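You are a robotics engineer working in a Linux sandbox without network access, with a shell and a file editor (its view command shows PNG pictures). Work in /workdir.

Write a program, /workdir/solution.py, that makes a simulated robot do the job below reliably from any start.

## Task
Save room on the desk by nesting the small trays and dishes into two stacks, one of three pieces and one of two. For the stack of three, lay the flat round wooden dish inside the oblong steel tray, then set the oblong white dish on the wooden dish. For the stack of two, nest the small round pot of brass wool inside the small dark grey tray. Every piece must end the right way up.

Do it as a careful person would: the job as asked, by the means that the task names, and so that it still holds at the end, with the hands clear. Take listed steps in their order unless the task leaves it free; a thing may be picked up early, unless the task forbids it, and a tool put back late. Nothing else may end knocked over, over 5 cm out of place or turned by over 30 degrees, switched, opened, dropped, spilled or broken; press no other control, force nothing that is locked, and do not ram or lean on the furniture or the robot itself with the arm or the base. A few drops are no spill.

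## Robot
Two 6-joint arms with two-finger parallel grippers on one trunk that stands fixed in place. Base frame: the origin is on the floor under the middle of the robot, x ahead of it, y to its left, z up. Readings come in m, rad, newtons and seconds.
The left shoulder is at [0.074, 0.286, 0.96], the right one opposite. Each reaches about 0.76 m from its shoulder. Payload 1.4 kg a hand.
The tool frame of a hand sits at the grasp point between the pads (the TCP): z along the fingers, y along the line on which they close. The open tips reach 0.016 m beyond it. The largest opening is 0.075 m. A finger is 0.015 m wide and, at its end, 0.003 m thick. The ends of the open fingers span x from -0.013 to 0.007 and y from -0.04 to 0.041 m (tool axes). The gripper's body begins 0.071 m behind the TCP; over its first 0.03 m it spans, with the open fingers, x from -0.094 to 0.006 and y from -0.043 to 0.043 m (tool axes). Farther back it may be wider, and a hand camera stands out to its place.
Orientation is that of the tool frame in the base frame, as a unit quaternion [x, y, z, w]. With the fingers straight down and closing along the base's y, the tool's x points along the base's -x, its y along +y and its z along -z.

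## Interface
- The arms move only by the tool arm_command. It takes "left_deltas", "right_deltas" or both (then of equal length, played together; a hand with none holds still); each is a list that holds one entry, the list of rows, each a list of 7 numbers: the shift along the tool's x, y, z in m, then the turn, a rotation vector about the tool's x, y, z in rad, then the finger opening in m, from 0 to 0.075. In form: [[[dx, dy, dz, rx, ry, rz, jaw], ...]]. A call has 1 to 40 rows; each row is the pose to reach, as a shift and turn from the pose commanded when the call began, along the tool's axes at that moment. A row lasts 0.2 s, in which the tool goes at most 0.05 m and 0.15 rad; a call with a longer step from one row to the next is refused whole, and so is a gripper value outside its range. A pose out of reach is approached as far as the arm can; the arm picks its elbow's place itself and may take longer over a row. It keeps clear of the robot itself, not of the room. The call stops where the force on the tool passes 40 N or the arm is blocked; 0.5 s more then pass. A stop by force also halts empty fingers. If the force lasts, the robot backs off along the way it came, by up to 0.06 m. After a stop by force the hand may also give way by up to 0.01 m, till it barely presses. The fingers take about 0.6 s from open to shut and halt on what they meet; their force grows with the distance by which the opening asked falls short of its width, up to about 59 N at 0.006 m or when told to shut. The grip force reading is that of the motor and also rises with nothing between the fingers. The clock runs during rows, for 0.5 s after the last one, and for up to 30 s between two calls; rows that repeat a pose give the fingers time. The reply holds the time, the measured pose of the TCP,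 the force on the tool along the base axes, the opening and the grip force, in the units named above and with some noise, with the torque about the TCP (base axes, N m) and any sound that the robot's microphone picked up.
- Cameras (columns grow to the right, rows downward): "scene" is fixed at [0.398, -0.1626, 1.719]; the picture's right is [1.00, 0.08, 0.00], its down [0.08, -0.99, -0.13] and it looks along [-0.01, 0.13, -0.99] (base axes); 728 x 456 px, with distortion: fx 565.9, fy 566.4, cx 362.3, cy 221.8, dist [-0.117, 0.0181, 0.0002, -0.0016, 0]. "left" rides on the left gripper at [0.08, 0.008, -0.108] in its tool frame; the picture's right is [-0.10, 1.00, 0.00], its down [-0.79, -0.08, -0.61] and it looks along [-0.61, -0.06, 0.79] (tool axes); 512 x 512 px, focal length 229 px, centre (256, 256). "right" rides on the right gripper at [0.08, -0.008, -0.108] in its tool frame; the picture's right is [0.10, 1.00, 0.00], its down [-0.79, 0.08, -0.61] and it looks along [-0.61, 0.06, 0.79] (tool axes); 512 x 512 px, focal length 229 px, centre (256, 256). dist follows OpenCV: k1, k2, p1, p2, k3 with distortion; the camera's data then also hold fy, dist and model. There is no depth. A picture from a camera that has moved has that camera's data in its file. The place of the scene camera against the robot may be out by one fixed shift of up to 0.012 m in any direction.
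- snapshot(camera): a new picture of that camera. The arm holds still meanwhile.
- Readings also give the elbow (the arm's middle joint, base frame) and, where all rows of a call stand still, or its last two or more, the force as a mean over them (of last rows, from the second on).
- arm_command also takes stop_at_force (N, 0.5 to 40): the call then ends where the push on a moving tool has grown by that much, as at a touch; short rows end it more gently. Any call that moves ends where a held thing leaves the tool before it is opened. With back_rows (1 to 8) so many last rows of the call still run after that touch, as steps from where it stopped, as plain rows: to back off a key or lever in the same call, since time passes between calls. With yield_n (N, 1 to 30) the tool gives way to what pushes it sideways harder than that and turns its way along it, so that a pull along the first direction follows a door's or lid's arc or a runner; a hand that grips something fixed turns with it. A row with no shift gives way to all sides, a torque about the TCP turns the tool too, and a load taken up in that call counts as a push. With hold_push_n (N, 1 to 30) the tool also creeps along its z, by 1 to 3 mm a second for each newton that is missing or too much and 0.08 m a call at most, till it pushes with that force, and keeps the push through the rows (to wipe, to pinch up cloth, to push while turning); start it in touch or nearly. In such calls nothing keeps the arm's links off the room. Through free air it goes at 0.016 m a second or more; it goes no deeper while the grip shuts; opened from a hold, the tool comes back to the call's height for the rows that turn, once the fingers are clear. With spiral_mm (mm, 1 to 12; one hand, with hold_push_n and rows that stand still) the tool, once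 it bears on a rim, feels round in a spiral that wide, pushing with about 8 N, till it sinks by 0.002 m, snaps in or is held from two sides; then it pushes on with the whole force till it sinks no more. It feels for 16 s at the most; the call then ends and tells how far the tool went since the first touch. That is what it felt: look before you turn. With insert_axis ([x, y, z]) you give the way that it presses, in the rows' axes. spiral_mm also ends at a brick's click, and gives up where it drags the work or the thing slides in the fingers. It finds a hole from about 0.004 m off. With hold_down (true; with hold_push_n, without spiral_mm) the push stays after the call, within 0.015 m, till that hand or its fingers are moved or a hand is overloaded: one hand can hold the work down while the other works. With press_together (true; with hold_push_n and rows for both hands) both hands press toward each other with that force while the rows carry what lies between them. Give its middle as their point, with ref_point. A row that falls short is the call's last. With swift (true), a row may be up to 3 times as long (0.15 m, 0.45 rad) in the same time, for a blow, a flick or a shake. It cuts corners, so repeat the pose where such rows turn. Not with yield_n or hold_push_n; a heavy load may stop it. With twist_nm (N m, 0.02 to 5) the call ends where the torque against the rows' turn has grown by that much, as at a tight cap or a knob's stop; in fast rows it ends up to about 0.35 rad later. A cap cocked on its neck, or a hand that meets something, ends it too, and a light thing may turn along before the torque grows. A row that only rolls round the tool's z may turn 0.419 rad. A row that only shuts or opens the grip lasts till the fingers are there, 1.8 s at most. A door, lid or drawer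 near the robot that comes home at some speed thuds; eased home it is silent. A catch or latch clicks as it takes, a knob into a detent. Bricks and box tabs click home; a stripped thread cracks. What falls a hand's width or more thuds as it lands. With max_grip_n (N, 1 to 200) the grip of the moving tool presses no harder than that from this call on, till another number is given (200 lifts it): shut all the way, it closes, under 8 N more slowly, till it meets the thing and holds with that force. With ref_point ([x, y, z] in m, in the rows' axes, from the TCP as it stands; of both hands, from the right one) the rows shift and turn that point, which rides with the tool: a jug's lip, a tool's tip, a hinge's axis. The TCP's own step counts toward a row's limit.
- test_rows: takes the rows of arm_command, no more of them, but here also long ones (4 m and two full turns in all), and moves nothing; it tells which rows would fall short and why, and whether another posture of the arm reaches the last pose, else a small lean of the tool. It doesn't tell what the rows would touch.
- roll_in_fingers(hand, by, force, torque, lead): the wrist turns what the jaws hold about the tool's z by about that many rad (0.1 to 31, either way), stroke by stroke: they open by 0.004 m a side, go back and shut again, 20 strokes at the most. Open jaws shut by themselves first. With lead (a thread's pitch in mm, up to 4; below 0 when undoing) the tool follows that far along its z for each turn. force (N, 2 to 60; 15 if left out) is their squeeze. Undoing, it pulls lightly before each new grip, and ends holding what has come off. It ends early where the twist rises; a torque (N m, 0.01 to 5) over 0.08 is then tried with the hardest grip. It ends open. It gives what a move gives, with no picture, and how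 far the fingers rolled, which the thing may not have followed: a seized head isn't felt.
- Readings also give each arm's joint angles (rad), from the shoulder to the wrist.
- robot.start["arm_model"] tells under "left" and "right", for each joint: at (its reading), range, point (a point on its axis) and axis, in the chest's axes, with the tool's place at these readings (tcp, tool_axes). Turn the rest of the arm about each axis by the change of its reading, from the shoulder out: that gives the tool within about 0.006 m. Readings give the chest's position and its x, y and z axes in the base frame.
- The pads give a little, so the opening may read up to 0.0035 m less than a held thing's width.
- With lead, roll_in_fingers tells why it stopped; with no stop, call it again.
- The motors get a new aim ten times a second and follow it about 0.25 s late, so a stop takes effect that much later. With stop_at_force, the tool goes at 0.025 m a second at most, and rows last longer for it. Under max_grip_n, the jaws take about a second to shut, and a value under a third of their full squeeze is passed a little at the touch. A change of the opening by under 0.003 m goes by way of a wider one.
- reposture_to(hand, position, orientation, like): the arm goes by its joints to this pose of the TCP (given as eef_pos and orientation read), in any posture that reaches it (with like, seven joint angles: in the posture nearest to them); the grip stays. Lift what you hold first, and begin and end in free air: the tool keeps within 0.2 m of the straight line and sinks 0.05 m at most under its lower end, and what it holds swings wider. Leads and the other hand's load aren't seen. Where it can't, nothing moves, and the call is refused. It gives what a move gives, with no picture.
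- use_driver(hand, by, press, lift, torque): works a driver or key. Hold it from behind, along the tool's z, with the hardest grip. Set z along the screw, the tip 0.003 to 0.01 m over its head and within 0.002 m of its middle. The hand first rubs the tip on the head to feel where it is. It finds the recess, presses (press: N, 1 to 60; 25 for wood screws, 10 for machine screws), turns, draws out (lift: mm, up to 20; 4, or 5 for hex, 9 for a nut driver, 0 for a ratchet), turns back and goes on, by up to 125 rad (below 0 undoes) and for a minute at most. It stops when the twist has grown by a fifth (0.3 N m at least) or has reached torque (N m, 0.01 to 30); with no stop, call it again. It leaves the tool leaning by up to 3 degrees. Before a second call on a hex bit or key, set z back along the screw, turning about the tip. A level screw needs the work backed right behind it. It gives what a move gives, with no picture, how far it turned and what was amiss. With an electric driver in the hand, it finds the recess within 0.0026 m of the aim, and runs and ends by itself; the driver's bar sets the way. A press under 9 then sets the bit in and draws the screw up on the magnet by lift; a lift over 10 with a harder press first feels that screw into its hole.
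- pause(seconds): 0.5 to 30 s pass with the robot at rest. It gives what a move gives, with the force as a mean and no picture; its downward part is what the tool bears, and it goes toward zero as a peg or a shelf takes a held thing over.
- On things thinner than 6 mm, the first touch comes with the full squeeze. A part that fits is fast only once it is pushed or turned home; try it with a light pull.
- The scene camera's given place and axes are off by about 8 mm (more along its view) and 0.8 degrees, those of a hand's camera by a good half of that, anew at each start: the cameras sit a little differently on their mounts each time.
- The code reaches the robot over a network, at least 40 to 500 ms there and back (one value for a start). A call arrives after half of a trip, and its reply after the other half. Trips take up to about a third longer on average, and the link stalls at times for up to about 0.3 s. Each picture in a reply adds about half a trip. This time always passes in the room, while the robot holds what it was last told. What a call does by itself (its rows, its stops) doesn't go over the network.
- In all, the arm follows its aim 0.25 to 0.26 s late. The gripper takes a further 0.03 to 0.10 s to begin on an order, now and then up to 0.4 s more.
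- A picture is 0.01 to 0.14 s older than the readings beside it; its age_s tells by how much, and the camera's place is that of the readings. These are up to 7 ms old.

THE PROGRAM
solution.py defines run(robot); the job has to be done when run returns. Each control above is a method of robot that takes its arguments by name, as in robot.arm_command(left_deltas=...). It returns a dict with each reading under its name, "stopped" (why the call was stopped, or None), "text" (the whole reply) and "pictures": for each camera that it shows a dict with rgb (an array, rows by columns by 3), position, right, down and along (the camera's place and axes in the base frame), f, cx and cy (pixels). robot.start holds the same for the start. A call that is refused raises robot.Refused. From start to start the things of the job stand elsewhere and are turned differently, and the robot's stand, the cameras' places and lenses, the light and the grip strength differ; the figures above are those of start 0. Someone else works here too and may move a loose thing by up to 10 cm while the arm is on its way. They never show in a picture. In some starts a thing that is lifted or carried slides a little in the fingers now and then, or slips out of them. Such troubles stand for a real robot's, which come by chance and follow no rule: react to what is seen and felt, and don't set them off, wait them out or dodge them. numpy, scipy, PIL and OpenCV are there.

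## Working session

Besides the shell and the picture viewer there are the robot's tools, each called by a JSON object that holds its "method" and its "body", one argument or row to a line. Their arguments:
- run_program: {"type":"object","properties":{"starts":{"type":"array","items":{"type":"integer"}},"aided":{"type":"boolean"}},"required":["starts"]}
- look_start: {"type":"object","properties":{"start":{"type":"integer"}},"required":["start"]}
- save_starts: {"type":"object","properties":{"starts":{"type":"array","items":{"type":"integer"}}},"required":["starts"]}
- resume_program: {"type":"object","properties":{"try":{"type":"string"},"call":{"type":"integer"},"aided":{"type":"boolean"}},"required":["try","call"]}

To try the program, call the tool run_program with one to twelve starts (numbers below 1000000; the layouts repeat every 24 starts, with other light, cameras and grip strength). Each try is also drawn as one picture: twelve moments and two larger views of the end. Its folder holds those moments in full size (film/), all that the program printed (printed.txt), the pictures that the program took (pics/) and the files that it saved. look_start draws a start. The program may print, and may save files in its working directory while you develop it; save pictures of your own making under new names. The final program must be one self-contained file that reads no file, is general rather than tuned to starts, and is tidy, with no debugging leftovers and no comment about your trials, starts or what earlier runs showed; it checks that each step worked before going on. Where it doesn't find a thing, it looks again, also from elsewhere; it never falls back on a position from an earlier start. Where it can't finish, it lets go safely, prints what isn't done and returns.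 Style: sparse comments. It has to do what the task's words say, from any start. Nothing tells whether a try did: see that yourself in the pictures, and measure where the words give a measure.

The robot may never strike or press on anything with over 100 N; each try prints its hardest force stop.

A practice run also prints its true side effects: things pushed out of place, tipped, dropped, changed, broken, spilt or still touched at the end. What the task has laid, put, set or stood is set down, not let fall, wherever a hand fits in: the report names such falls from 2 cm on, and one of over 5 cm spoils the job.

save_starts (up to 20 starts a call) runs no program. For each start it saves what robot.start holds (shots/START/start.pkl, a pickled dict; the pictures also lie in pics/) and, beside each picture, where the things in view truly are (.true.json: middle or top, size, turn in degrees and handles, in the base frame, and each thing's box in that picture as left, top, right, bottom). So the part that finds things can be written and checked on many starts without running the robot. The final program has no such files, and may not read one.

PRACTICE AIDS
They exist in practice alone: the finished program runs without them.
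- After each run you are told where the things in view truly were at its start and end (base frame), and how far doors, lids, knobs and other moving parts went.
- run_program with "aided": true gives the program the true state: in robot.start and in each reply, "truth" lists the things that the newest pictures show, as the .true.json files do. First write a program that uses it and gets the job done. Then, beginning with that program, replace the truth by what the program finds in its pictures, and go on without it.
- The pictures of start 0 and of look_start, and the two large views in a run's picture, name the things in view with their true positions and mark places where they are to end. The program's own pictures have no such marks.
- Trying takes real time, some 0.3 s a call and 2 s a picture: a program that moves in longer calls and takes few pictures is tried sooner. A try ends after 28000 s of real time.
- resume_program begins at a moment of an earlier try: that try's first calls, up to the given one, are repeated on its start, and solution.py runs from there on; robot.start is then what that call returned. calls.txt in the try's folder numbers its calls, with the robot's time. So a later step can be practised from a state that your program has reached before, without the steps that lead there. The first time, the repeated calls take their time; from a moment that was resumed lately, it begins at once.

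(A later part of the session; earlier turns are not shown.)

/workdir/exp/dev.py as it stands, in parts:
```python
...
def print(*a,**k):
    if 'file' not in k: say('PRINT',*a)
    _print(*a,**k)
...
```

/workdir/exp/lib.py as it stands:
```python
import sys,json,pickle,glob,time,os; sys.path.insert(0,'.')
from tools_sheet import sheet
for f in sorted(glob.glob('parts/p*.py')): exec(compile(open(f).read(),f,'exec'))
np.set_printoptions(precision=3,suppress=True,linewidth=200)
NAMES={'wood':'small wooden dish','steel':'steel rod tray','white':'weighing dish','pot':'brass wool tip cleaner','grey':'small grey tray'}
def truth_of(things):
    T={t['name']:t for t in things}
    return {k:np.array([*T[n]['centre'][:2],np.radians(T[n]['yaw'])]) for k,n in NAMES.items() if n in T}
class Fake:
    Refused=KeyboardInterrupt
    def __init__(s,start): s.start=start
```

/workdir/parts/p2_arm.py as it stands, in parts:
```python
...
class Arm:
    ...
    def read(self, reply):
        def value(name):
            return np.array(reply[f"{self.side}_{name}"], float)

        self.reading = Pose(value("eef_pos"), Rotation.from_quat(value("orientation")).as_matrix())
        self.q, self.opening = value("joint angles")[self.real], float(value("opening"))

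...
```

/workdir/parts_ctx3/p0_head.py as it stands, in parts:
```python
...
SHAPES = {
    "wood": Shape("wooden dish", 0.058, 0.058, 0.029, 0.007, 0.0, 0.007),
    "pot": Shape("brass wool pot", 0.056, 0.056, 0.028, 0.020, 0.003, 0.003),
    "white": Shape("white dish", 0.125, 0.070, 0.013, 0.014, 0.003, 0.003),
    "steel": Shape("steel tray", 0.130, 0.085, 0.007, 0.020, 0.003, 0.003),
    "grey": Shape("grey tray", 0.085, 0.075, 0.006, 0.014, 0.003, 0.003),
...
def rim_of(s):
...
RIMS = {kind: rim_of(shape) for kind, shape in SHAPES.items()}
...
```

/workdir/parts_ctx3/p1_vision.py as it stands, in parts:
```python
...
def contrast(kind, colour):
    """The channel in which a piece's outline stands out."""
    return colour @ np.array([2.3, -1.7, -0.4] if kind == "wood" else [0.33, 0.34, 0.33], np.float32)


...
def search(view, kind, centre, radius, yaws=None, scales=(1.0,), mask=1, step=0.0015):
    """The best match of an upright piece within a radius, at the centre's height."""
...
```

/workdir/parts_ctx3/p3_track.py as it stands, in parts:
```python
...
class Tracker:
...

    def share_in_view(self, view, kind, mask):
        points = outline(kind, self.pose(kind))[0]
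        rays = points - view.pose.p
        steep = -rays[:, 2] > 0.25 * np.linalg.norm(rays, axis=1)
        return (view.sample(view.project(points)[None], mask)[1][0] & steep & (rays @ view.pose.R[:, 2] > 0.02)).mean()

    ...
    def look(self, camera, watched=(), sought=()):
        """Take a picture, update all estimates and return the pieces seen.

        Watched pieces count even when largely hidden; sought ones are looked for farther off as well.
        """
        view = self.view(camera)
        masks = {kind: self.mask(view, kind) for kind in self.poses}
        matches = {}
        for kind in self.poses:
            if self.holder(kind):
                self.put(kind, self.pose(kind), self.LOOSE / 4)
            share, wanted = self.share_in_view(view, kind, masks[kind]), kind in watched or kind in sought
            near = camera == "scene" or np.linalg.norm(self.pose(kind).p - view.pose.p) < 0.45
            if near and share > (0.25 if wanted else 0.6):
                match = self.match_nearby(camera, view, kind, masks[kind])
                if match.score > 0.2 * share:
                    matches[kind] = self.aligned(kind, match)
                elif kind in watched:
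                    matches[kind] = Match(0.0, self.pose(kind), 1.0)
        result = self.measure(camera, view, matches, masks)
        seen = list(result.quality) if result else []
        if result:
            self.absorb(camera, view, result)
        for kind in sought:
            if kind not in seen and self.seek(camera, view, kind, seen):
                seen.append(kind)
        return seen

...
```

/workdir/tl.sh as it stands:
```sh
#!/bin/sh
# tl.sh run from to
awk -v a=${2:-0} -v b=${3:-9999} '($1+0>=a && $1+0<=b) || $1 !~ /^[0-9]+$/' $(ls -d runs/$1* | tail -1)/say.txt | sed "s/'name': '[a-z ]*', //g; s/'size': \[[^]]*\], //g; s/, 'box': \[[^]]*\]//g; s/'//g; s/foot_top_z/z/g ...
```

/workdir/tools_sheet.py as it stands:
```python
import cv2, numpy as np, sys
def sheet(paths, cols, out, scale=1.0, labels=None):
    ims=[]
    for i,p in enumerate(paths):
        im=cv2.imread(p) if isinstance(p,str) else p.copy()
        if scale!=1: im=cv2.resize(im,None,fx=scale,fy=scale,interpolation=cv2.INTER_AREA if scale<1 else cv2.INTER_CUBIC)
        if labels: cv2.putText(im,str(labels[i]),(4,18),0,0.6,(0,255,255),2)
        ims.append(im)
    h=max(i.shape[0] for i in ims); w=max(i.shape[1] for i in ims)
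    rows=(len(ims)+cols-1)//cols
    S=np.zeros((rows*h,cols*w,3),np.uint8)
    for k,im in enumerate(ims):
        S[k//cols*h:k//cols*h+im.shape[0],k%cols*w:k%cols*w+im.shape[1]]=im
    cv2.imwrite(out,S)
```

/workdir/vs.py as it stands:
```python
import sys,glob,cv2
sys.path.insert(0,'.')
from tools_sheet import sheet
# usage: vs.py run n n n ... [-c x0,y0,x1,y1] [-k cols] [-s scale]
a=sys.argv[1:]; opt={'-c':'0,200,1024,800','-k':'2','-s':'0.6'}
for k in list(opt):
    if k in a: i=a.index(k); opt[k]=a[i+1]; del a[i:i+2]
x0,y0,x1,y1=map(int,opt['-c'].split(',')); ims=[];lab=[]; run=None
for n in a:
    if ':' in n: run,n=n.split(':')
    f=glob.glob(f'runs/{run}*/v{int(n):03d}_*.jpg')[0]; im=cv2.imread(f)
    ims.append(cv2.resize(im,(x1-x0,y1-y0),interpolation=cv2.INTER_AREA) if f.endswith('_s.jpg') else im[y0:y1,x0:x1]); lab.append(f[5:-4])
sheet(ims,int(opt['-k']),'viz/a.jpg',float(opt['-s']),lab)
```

```bash
cd /workdir && W=170 ./tl.sh 014_start6 62 79; python vs.py 014_start6:74 76 78 86 89 014_start13:111 158 177 -c 150,150,900,800 -k 4 -s 0.55
```

```text
 62 look l pot|white q0.82 z38.8 l6.1 e(-4.9,0.1,-0.2)-0.4 T5 grip(6.5,33.1,23.8)|steel q0.95 z-0.1 l0.1 e(-2.4,-2.7,-0.1)-0.1 T0
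 63   move l to (536.3,63.3,54.9) err (1.9,-1.4,1.5) (-0.1,-0.3,-0.2) F [0.0, 0.1, 1.0] open 1.9 
 64   move l to (536.3,63.3,54.9) err (0.5,0.2,-0.1) (-0.0,0.1,0.0) F [4.5, -2.0, 0.0] open 1.9 
 65 look l pot|white q0.84 z29.7 l5.9 e(-4.6,0.1,0.7)-1.1 T5 grip(6.6,33.1,23.9)|steel q0.90 z-0.1 l0.1 e(-2.4,-2.7,-0.1)-0.1 T0
 66   move l to (536.3,63.1,44.7) err (-1.2,0.3,-1.0) (0.0,0.1,0.0) F [3.1, -0.3, 0.4] open 1.9 contact
 67 look l pot|white q0.90 z18.9 l4.9 e(-1.9,-3.0,-0.2)-0.3 T5 grip(3.9,33.5,25.4)|steel q0.87 z-0.1 l0.1 e(-2.4,-2.7,-0.1)-0.1 T0
 68   move l to (533.4,65.8,38.5) err (0.7,1.0,0.4) (0.2,-0.2,0.3) F [7.0, -3.1, -0.4] open 1.9 contact
 69 look l pot|white q0.77 z14.3 l6.2 e(-2.4,-2.3,0.2)0.1 T6 grip(3.7,33.3,25.6)|steel q0.80 z-0.1 l0.1 e(-2.3,-2.8,-0.1)-0.1 T0
 69 SEATED white (-6.0,-0.4,14.3) (6.2,0.7) yaw 0.1 true (5.7,-0.0,14.0) tilt 6
 70   jaw l 9.9 -> 9.7 0.0 F [-0.5, -0.3, -1.0] z 39.1
 71   move l to (533.5,64.8,74.1) err (-1.7,-0.0,-4.4) (0.0,0.3,-0.1) F [0.6, 0.0, -1.5] open 9.7 
 72   move l to (525.5,70.8,118.1) err (-0.4,-0.1,-0.6) (0.2,0.2,0.1) F [-0.4, -0.2, -1.2] open 74.6 
 73   move l to (525.1,70.8,117.5) err (-0.4,-1.2,0.2) (0.1,-0.1,0.0) F [7.1, -2.9, 0.4] open 74.6 
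 74 look l pot|white q0.96 z14.5 l5.5 e(-2.2,-2.7,-0.5)-0.0 T6|steel MISSING|grey
 75   move l to (560.2,106.4,117.7) err (-3.4,3.7,-9.0) (0.9,1.8,0.3) F [7.1, -2.4, 0.1] open 74.6 
 76 look l white MISSING|steel MISSING
 77   move l to (490.0,35.2,117.2) err (3.2,-4.9,21.6) (-2.6,-3.4,-0.6) F [-9.0, 6.1, -1.2] open 74.6 
 78 look l white MISSING|steel MISSING
 78 SEATED white (-6.4,-0.2,14.5) (5.5,0.6) yaw 0.0 true (5.7,-0.0,15.0) tilt 6
 79   move l to (300.0,420.0,250.0) err (-3.7,-2.8,3.5) (1.9,1.4,1.0) F [-3.7, -1.3, -2.0] open 74.6 
```

View /workdir/viz/a.jpg

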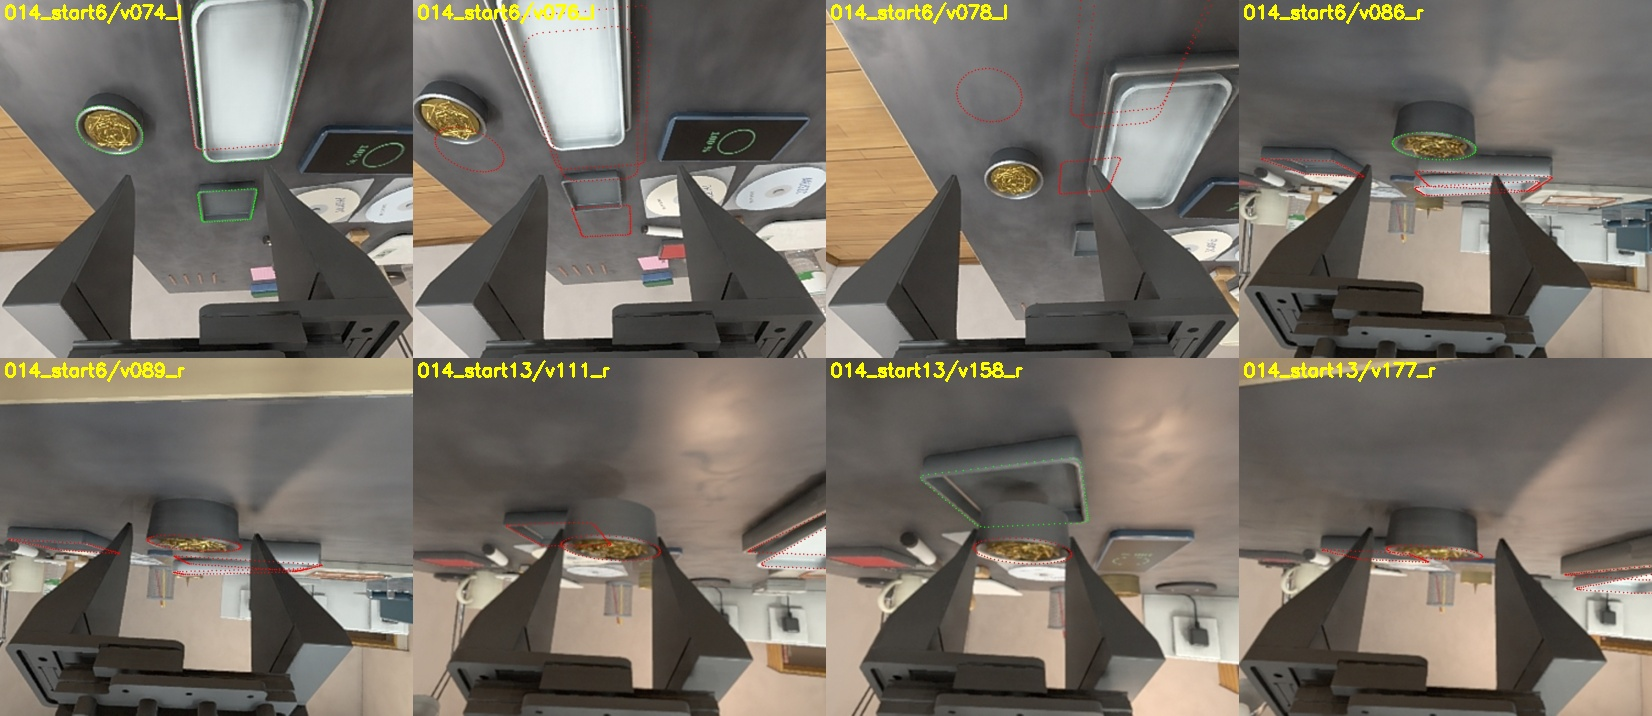

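```bash
cd /workdir && python - <<'E'
s=open('parts/p3_track.py').read()
s=s.replace("steep = -rays[:, 2] > 0.25 * np.linalg.norm(rays, axis=1)","steep = -rays[:, 2] > (0.12 if wanted else 0.25) * np.linalg.norm(rays, axis=1)")
s=s.replace("def share_in_view(self, view, kind, mask):","def share_in_view(self, view, kind, mask, wanted):")
s=s.replace("""            share, wanted = self.share_in_view(view, kind, masks[kind]), kind in watched or kind in sought
""","""            wanted = kind in watched or kind in sought
            share = self.share_in_view(view, kind, masks[kind], wanted)
""")
open('parts/p3_track.py','w').write(s)
E
cat > exp/pt.py <<'E'
# pot channel test
import subprocess,re,sys
for ch in ([0.33,0.34,0.33],[0,0,1],[-0.5,0,1.5],[-1,0,2]):
    code="Tracker.SURE['pot']=0.2\n_c=contrast\ndef contrast(k,c): return c@np.array(%s,np.float32) if k=='pot' else _c(k,c)"%ch
    print(ch)
    for run,a,b in (('014_start6',80,102),('014_start13',99,111),('014_start13',144,158),('014_start3',75,108)):
        o=subprocess.run(['python','exp/rp.py',run,str(a),str(b),code],capture_output=True,text=True)
        print(' ',' '.join(l.split()[0]+l.split()[1]+':'+(re.search(r'po (\S+)',l).group(1) if 'po ' in l else '-') for l in o.stdout.splitlines()),o.stderr[-300:])
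E
python exp/pt.py
```

```text
[0.33, 0.34, 0.33]
  80s:0.83(-1.7,-2.7,0.0) 82r:0.93(-1.7,-2.5,-0.0) 84r:0.95(-1.7,-2.5,-0.0) 86r:0.77(-1.7,-2.5,-0.0) 89r:0.81(-1.6,-2.5,-0.0) 93s:0.92(-1.7,-2.6,-0.0) 95r:0.97(-1.7,-2.6,0.0) 97r:1.00(-1.6,-2.6,-0.0) 99r:0.76(-1.7,-2.6,0.0) 102r:0.81(-1.6,-2.6,0.0) 
  99s:0.98(3.7,1.0,2.0) 101r:0.93(3.7,1.1,1.5) 103r:0.88(3.8,1.1,1.2) 105r:0.75(3.9,1.1,1.1) 108r:0.69(3.9,1.1,1.0) 111r:0.85(5.5,-1.6,2.6) 
  144s:1.00(3.4,0.7,3.4) 146r:0.95(3.8,0.8,1.9) 148r:0.97(4.0,0.8,1.4) 150r:0.72(4.2,0.9,1.1) 153r:0.61(4.2,1.0,1.0) 156r:0.78(3.4,0.5,2.9) 158r:0.97(2.5,0.6,3.3) 
  75s:0.85(4.6,7.5,-0.0) 77r:0.88(4.7,7.5,-0.0) 79r:0.90(4.7,7.5,-0.0) 81r:0.85(4.7,7.5,-0.0) 84r:0.68(4.7,7.5,-0.0) 87r:0.82(4.7,7.3,1.3) 89r:0.83(2.5,6.6,2.0) 91r:0.78(2.4,6.2,1.6) 95r:0.89(1.9,6.1,2.0) 99r:0.85(1.1,6.6,1.6) 104r:0.92(1.8,6.4,2.3) 106r:0.87(2.1,6.6,1.7) 108s:1.00(2.9,6.7,0.7) 
[0, 0, 1]
  80s:0.85(-1.7,-2.8,0.0) 82r:0.93(-1.7,-2.6,-0.0) 84r:0.95(-1.7,-2.6,-0.0) 86r:0.79(-1.7,-2.6,-0.0) 89r:0.79(-1.6,-2.6,-0.0) 93s:0.90(-1.7,-2.6,-0.0) 95r:0.93(-1.7,-2.6,-0.0) 97r:0.98(-1.6,-2.6,-0.0) 99r:0.80(-1.7,-2.6,-0.0) 102r:- 
  99s:1.00(3.6,1.0,2.2) 101r:0.98(3.7,1.1,1.5) 103r:0.89(3.7,1.1,1.2) 105r:0.73(3.8,1.1,1.1) 108r:0.65(3.9,1.1,1.1) 111r:0.88(4.9,-1.7,2.9) 
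  144s:1.00(3.3,0.7,3.6) 146r:0.95(3.8,0.7,1.9) 148r:0.95(4.0,0.8,1.4) 150r:0.74(4.2,0.9,1.1) 153r:0.67(4.2,1.0,0.9) 156r:0.83(3.0,0.3,3.2) 158r:0.88(2.5,0.4,3.3) 
  75s:0.85(4.6,7.5,-0.0) 77r:0.88(4.7,7.5,-0.0) 79r:0.92(4.7,7.5,-0.0) 81r:0.85(4.7,7.5,-0.0) 84r:0.71(4.7,7.5,-0.0) 87r:0.76(4.8,7.3,1.2) 89r:0.78(2.6,7.1,1.7) 91r:0.82(2.6,6.4,1.5) 95r:0.86(2.1,6.1,2.0) 99r:0.92(1.2,6.6,1.5) 104r:0.93(2.0,6.4,2.0) 106r:0.83(2.2,6.6,1.5) 108s:1.00(2.9,6.7,0.7) 
[-0.5, 0, 1.5]
  80s:0.93(-1.7,-2.7,0.0) 82r:0.92(-1.7,-2.6,-0.0) 84r:0.93(-1.7,-2.5,-0.0) 86r:0.78(-1.7,-2.5,-0.0) 89r:0.77(-1.7,-2.5,0.0) 93s:0.87(-1.7,-2.6,-0.0) 95r:0.97(-1.7,-2.6,0.0) 97r:0.95(-1.6,-2.6,-0.0) 99r:0.79(-1.7,-2.6,0.0) 102r:0.77(-1.6,-2.6,0.0) 
  99s:0.97(3.6,0.9,2.2) 101r:1.00(3.7,1.0,1.5) 103r:0.92(3.7,1.0,1.2) 105r:0.75(3.8,1.1,1.1) 108r:0.71(3.9,1.1,1.0) 111r:0.92(4.3,-1.9,3.1) 
  144s:1.00(3.3,0.7,3.7) 146r:0.93(3.8,0.7,1.8) 148r:0.95(4.0,0.8,1.3) 150r:0.78(4.2,0.9,1.0) 153r:0.65(4.2,0.9,0.9) 156r:0.83(3.2,0.4,3.2) 158r:0.91(2.5,0.3,3.3) 
  75s:0.85(4.6,7.5,-0.0) 77r:0.90(4.7,7.5,-0.0) 79r:0.92(4.7,7.5,-0.0) 81r:0.92(4.7,7.5,-0.0) 84r:0.73(4.7,7.5,-0.0) 87r:0.76(4.8,7.3,1.2) 89r:0.87(2.5,7.0,1.8) 91r:0.76(2.5,6.8,1.4) 95r:0.83(2.1,6.6,1.8) 99r:0.82(1.3,7.3,1.3) 104r:0.92(2.1,6.5,1.8) 106r:0.85(2.3,6.6,1.4) 108s:1.00(3.0,6.7,0.6) 
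[-1, 0, 2]
  80s:0.88(-1.7,-2.7,0.0) 82r:0.95(-1.7,-2.6,-0.0) 84r:0.90(-1.7,-2.6,-0.0) 86r:0.76(-1.7,-2.5,-0.0) 89r:0.75(-1.7,-2.5,0.0) 93s:0.88(-1.7,-2.6,0.0) 95r:0.95(-1.7,-2.6,0.0) 97r:0.95(-1.7,-2.6,0.0) 99r:0.79(-1.7,-2.6,0.0) 102r:0.74(-1.6,-2.6,0.0) 
  99s:1.00(3.5,0.9,2.5) 101r:0.98(3.6,1.1,1.5) 103r:0.91(3.7,1.1,1.2) 105r:0.77(3.9,1.1,1.0) 108r:0.71(3.9,1.2,1.0) 111r:0.87(4.3,-1.9,3.0) 
  144s:1.00(3.2,0.6,3.9) 146r:0.95(3.8,0.7,1.8) 148r:0.98(4.0,0.8,1.3) 150r:0.75(4.2,0.9,0.9) 153r:0.67(4.3,0.9,0.9) 156r:0.85(3.3,0.2,3.1) 158r:0.97(2.5,0.2,3.3) 
  75s:0.82(4.6,7.6,-0.0) 77r:0.88(4.7,7.5,-0.0) 79r:0.92(4.7,7.6,-0.0) 81r:0.92(4.7,7.6,-0.0) 84r:0.74(4.7,7.5,-0.0) 87r:0.76(4.8,7.4,1.2) 89r:0.79(2.6,7.3,1.6) 91r:0.79(2.8,7.0,1.2) 95r:0.86(2.4,6.8,1.6) 99r:0.80(1.5,7.5,1.1) 104r:0.90(2.1,6.4,1.9) 106r:0.83(2.3,6.6,1.4) 108s:1.00(2.9,6.7,0.6) 
```

```bash
cd /workdir && cat > exp/pt.py <<'E'
import subprocess,re,sys
from concurrent.futures import ThreadPoolExecutor
def go(a):
    kind,d,wall,run,a,b,other=a
    code="SHAPES['%s']=SHAPES['%s']._replace(length=%f,width=%f,corner=%f,wall=%f);RIMS['%s']=rim_of(SHAPES['%s'])"%(kind,kind,d,d,d/2,wall,kind,kind)
    o=subprocess.run(['python','exp/rp.py',run,str(a),str(b),code],capture_output=True,text=True); out=[]
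    for l in o.stdout.splitlines():
        m=re.search(kind[:2]+r' (\S+?)\((\S+)\)',l); n=re.search(other+r' (\S+?)\((\S+)\)',l)
        if m and n:
            e=[float(x)-float(y) for x,y in zip(m.group(2).split(','),n.group(2).split(','))]; out.append('%s%s:%s(%.1f,%.1f,%.1f)'%(*l.split()[:2],m.group(1),*e))
    return '%s %.4f %.4f %s '%(kind,d,wall,run[4:])+' '.join(out)+o.stderr[-300:]
J=[('pot',d,w,*r,'gr') for d,w in ((0.056,0.003),(0.057,0.003),(0.058,0.003),(0.056,0.002)) for r in (('014_start3',75,108),('014_start13',144,158))]
J+=[('wood',d,0,*r,'st') for d in (0.058,0.057) for r in (('014_start3',3,43),('014_start13',3,40),('014_start6',3,40),('014_start0',3,40))]
for r in ThreadPoolExecutor(2).map(go,J): print(r)
E
python exp/pt.py
```

```text
pot 0.0560 0.0030 start3 75s:0.85(-0.1,0.5,0.0) 77r:0.88(0.0,0.4,0.0) 89r:0.83(-2.3,-0.4,2.1) 91r:0.78(-2.4,-0.8,1.7) 95r:0.89(-2.9,-0.9,2.1) 99r:0.85(-2.7,0.6,1.7) 104r:0.92(-1.9,0.3,2.4) 106r:0.87(-1.4,0.7,1.8) 108s:1.00(-0.5,0.7,0.8)
pot 0.0560 0.0030 start13 144s:1.00(-0.8,-1.0,3.4) 146r:0.95(-0.7,-0.7,1.9) 148r:0.97(-0.3,-0.7,1.4) 150r:0.72(0.0,-0.5,1.1) 158r:0.97(-1.7,-0.7,3.3)
pot 0.0570 0.0030 start3 75s:0.93(-0.1,0.6,0.0) 77r:0.87(-0.1,0.4,-0.1) 89r:0.91(-1.9,-0.1,1.6) 91r:0.89(-2.1,-0.4,1.4) 95r:0.85(-2.2,-0.6,1.6) 99r:0.88(-2.2,1.0,1.2) 104r:0.85(-0.2,0.9,-0.1) 106r:0.85(-0.1,0.8,0.0) 108s:0.78(0.2,0.9,-0.3)
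pot 0.0570 0.0030 start13 144s:1.00(-0.5,-0.8,1.7) 146r:0.85(-0.1,-0.3,1.2) 148r:0.95(0.6,0.1,0.5) 150r:0.77(1.0,0.4,0.1) 158r:0.97(-1.5,-0.6,3.3)
pot 0.0580 0.0030 start3 75s:0.80(-0.2,0.5,0.0) 89r:0.77(-1.3,0.4,1.1) 91r:0.74(-1.6,0.0,1.0) 95r:0.82(-1.6,-0.2,1.1) 99r:0.84(-1.6,1.4,0.8) 104r:0.87(1.4,1.6,-2.3) 106r:0.88(1.2,1.1,-1.8) 108s:0.88(1.1,1.1,-1.7)
pot 0.0580 0.0030 start13 144s:0.92(-0.5,-0.9,0.9) 146r:0.85(0.2,0.1,0.7) 148r:0.78(0.7,0.4,0.1) 150r:0.60(1.1,0.7,-0.2) 158r:1.00(-1.3,-0.5,3.2)
pot 0.0560 0.0020 start3 75s:0.98(-0.1,0.6,0.0) 77r:0.87(-0.1,0.4,-0.1) 89r:0.85(-1.9,-0.1,1.8) 91r:0.90(-2.1,-0.4,1.4) 95r:0.90(-2.3,-0.6,1.6) 99r:0.87(-2.1,0.9,1.3) 104r:0.97(-0.7,0.9,0.5) 106r:0.97(-0.6,0.8,0.4) 108s:0.95(-0.2,0.9,0.0)
pot 0.0560 0.0020 start13 144s:0.98(-0.6,-0.7,1.7) 146r:0.98(-0.3,-0.1,1.2) 148r:0.92(0.3,0.0,0.7) 150r:0.73(0.6,0.3,0.4) 158r:0.97(-1.5,-0.7,3.3)
wood 0.0580 0.0000 start3 4s:0.70(3.6,-2.4,0.5) 28r:0.90(1.7,1.8,-1.0) 30r:0.76(1.2,1.7,-0.7) 32r:0.81(2.0,1.8,-1.3) 34r:0.76(1.4,1.6,-0.9) 39r:0.88(1.7,2.0,-0.4) 41r:0.80(1.6,1.6,0.4) 43s:0.78(1.3,1.2,0.7)
wood 0.0580 0.0000 start13 3s:0.62(-1.6,-3.7,0.5) 26r:0.77(-0.4,1.0,0.2) 28r:0.80(0.0,0.8,0.2) 31r:0.77(2.0,0.2,-0.2) 35r:0.69(2.4,0.3,-0.2) 40r:0.70(3.1,2.2,-0.9)
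wood 0.0580 0.0000 start6 3s:0.53(3.2,-1.4,0.5) 27r:0.63(3.6,0.8,-0.3) 29r:0.79(3.6,0.2,0.0) 32r:0.77(3.5,-0.4,0.1) 36r:0.47(4.3,0.0,0.5)
wood 0.0580 0.0000 start0 4s:0.58(0.2,1.8,0.5) 21r:0.64(-0.7,-1.3,0.6) 23r:0.71(0.0,-2.2,0.3) 25r:0.79(0.1,-1.4,0.4) 29r:0.56(-0.1,-1.7,1.4) 34r:0.77(-0.6,1.2,0.1) 36r:0.83(0.0,1.9,0.3) 38s:0.68(-0.3,1.4,0.8) 39s:0.65(-0.5,1.1,1.1)
wood 0.0570 0.0000 start3 4s:0.67(1.3,-2.6,0.5) 28r:0.95(1.0,0.8,-0.0) 30r:0.76(0.3,0.6,0.5) 32r:0.76(1.2,0.7,-0.2) 34r:0.66(2.6,1.3,-0.5) 39r:0.83(0.7,0.9,2.1) 41r:0.78(0.6,1.0,2.3) 43s:0.82(0.9,0.9,1.8)
wood 0.0570 0.0000 start13 26r:0.80(-0.6,1.0,0.2) 28r:0.77(0.3,0.1,0.3) 31r:0.80(1.7,0.3,-0.2) 35r:0.70(2.0,0.5,-0.2) 40r:0.72(1.7,0.9,0.5)
wood 0.0570 0.0000 start6 27r:0.80(3.4,1.1,-0.6) 29r:0.80(3.5,1.4,-0.5) 32r:0.90(4.1,2.0,-1.0) 36r:0.48(5.0,1.5,-0.8)
wood 0.0570 0.0000 start0 21r:0.70(-0.6,-1.9,0.7) 23r:0.70(-0.3,-2.3,0.4) 25r:0.80(-0.2,-1.5,0.5) 29r:0.52(-0.8,-1.1,1.0) 34r:0.75(-0.4,0.8,-0.1) 36r:0.77(-0.4,0.6,0.0) 38s:0.65(-0.1,0.8,-0.2) 39s:0.68(-0.3,0.6,0.0)
```

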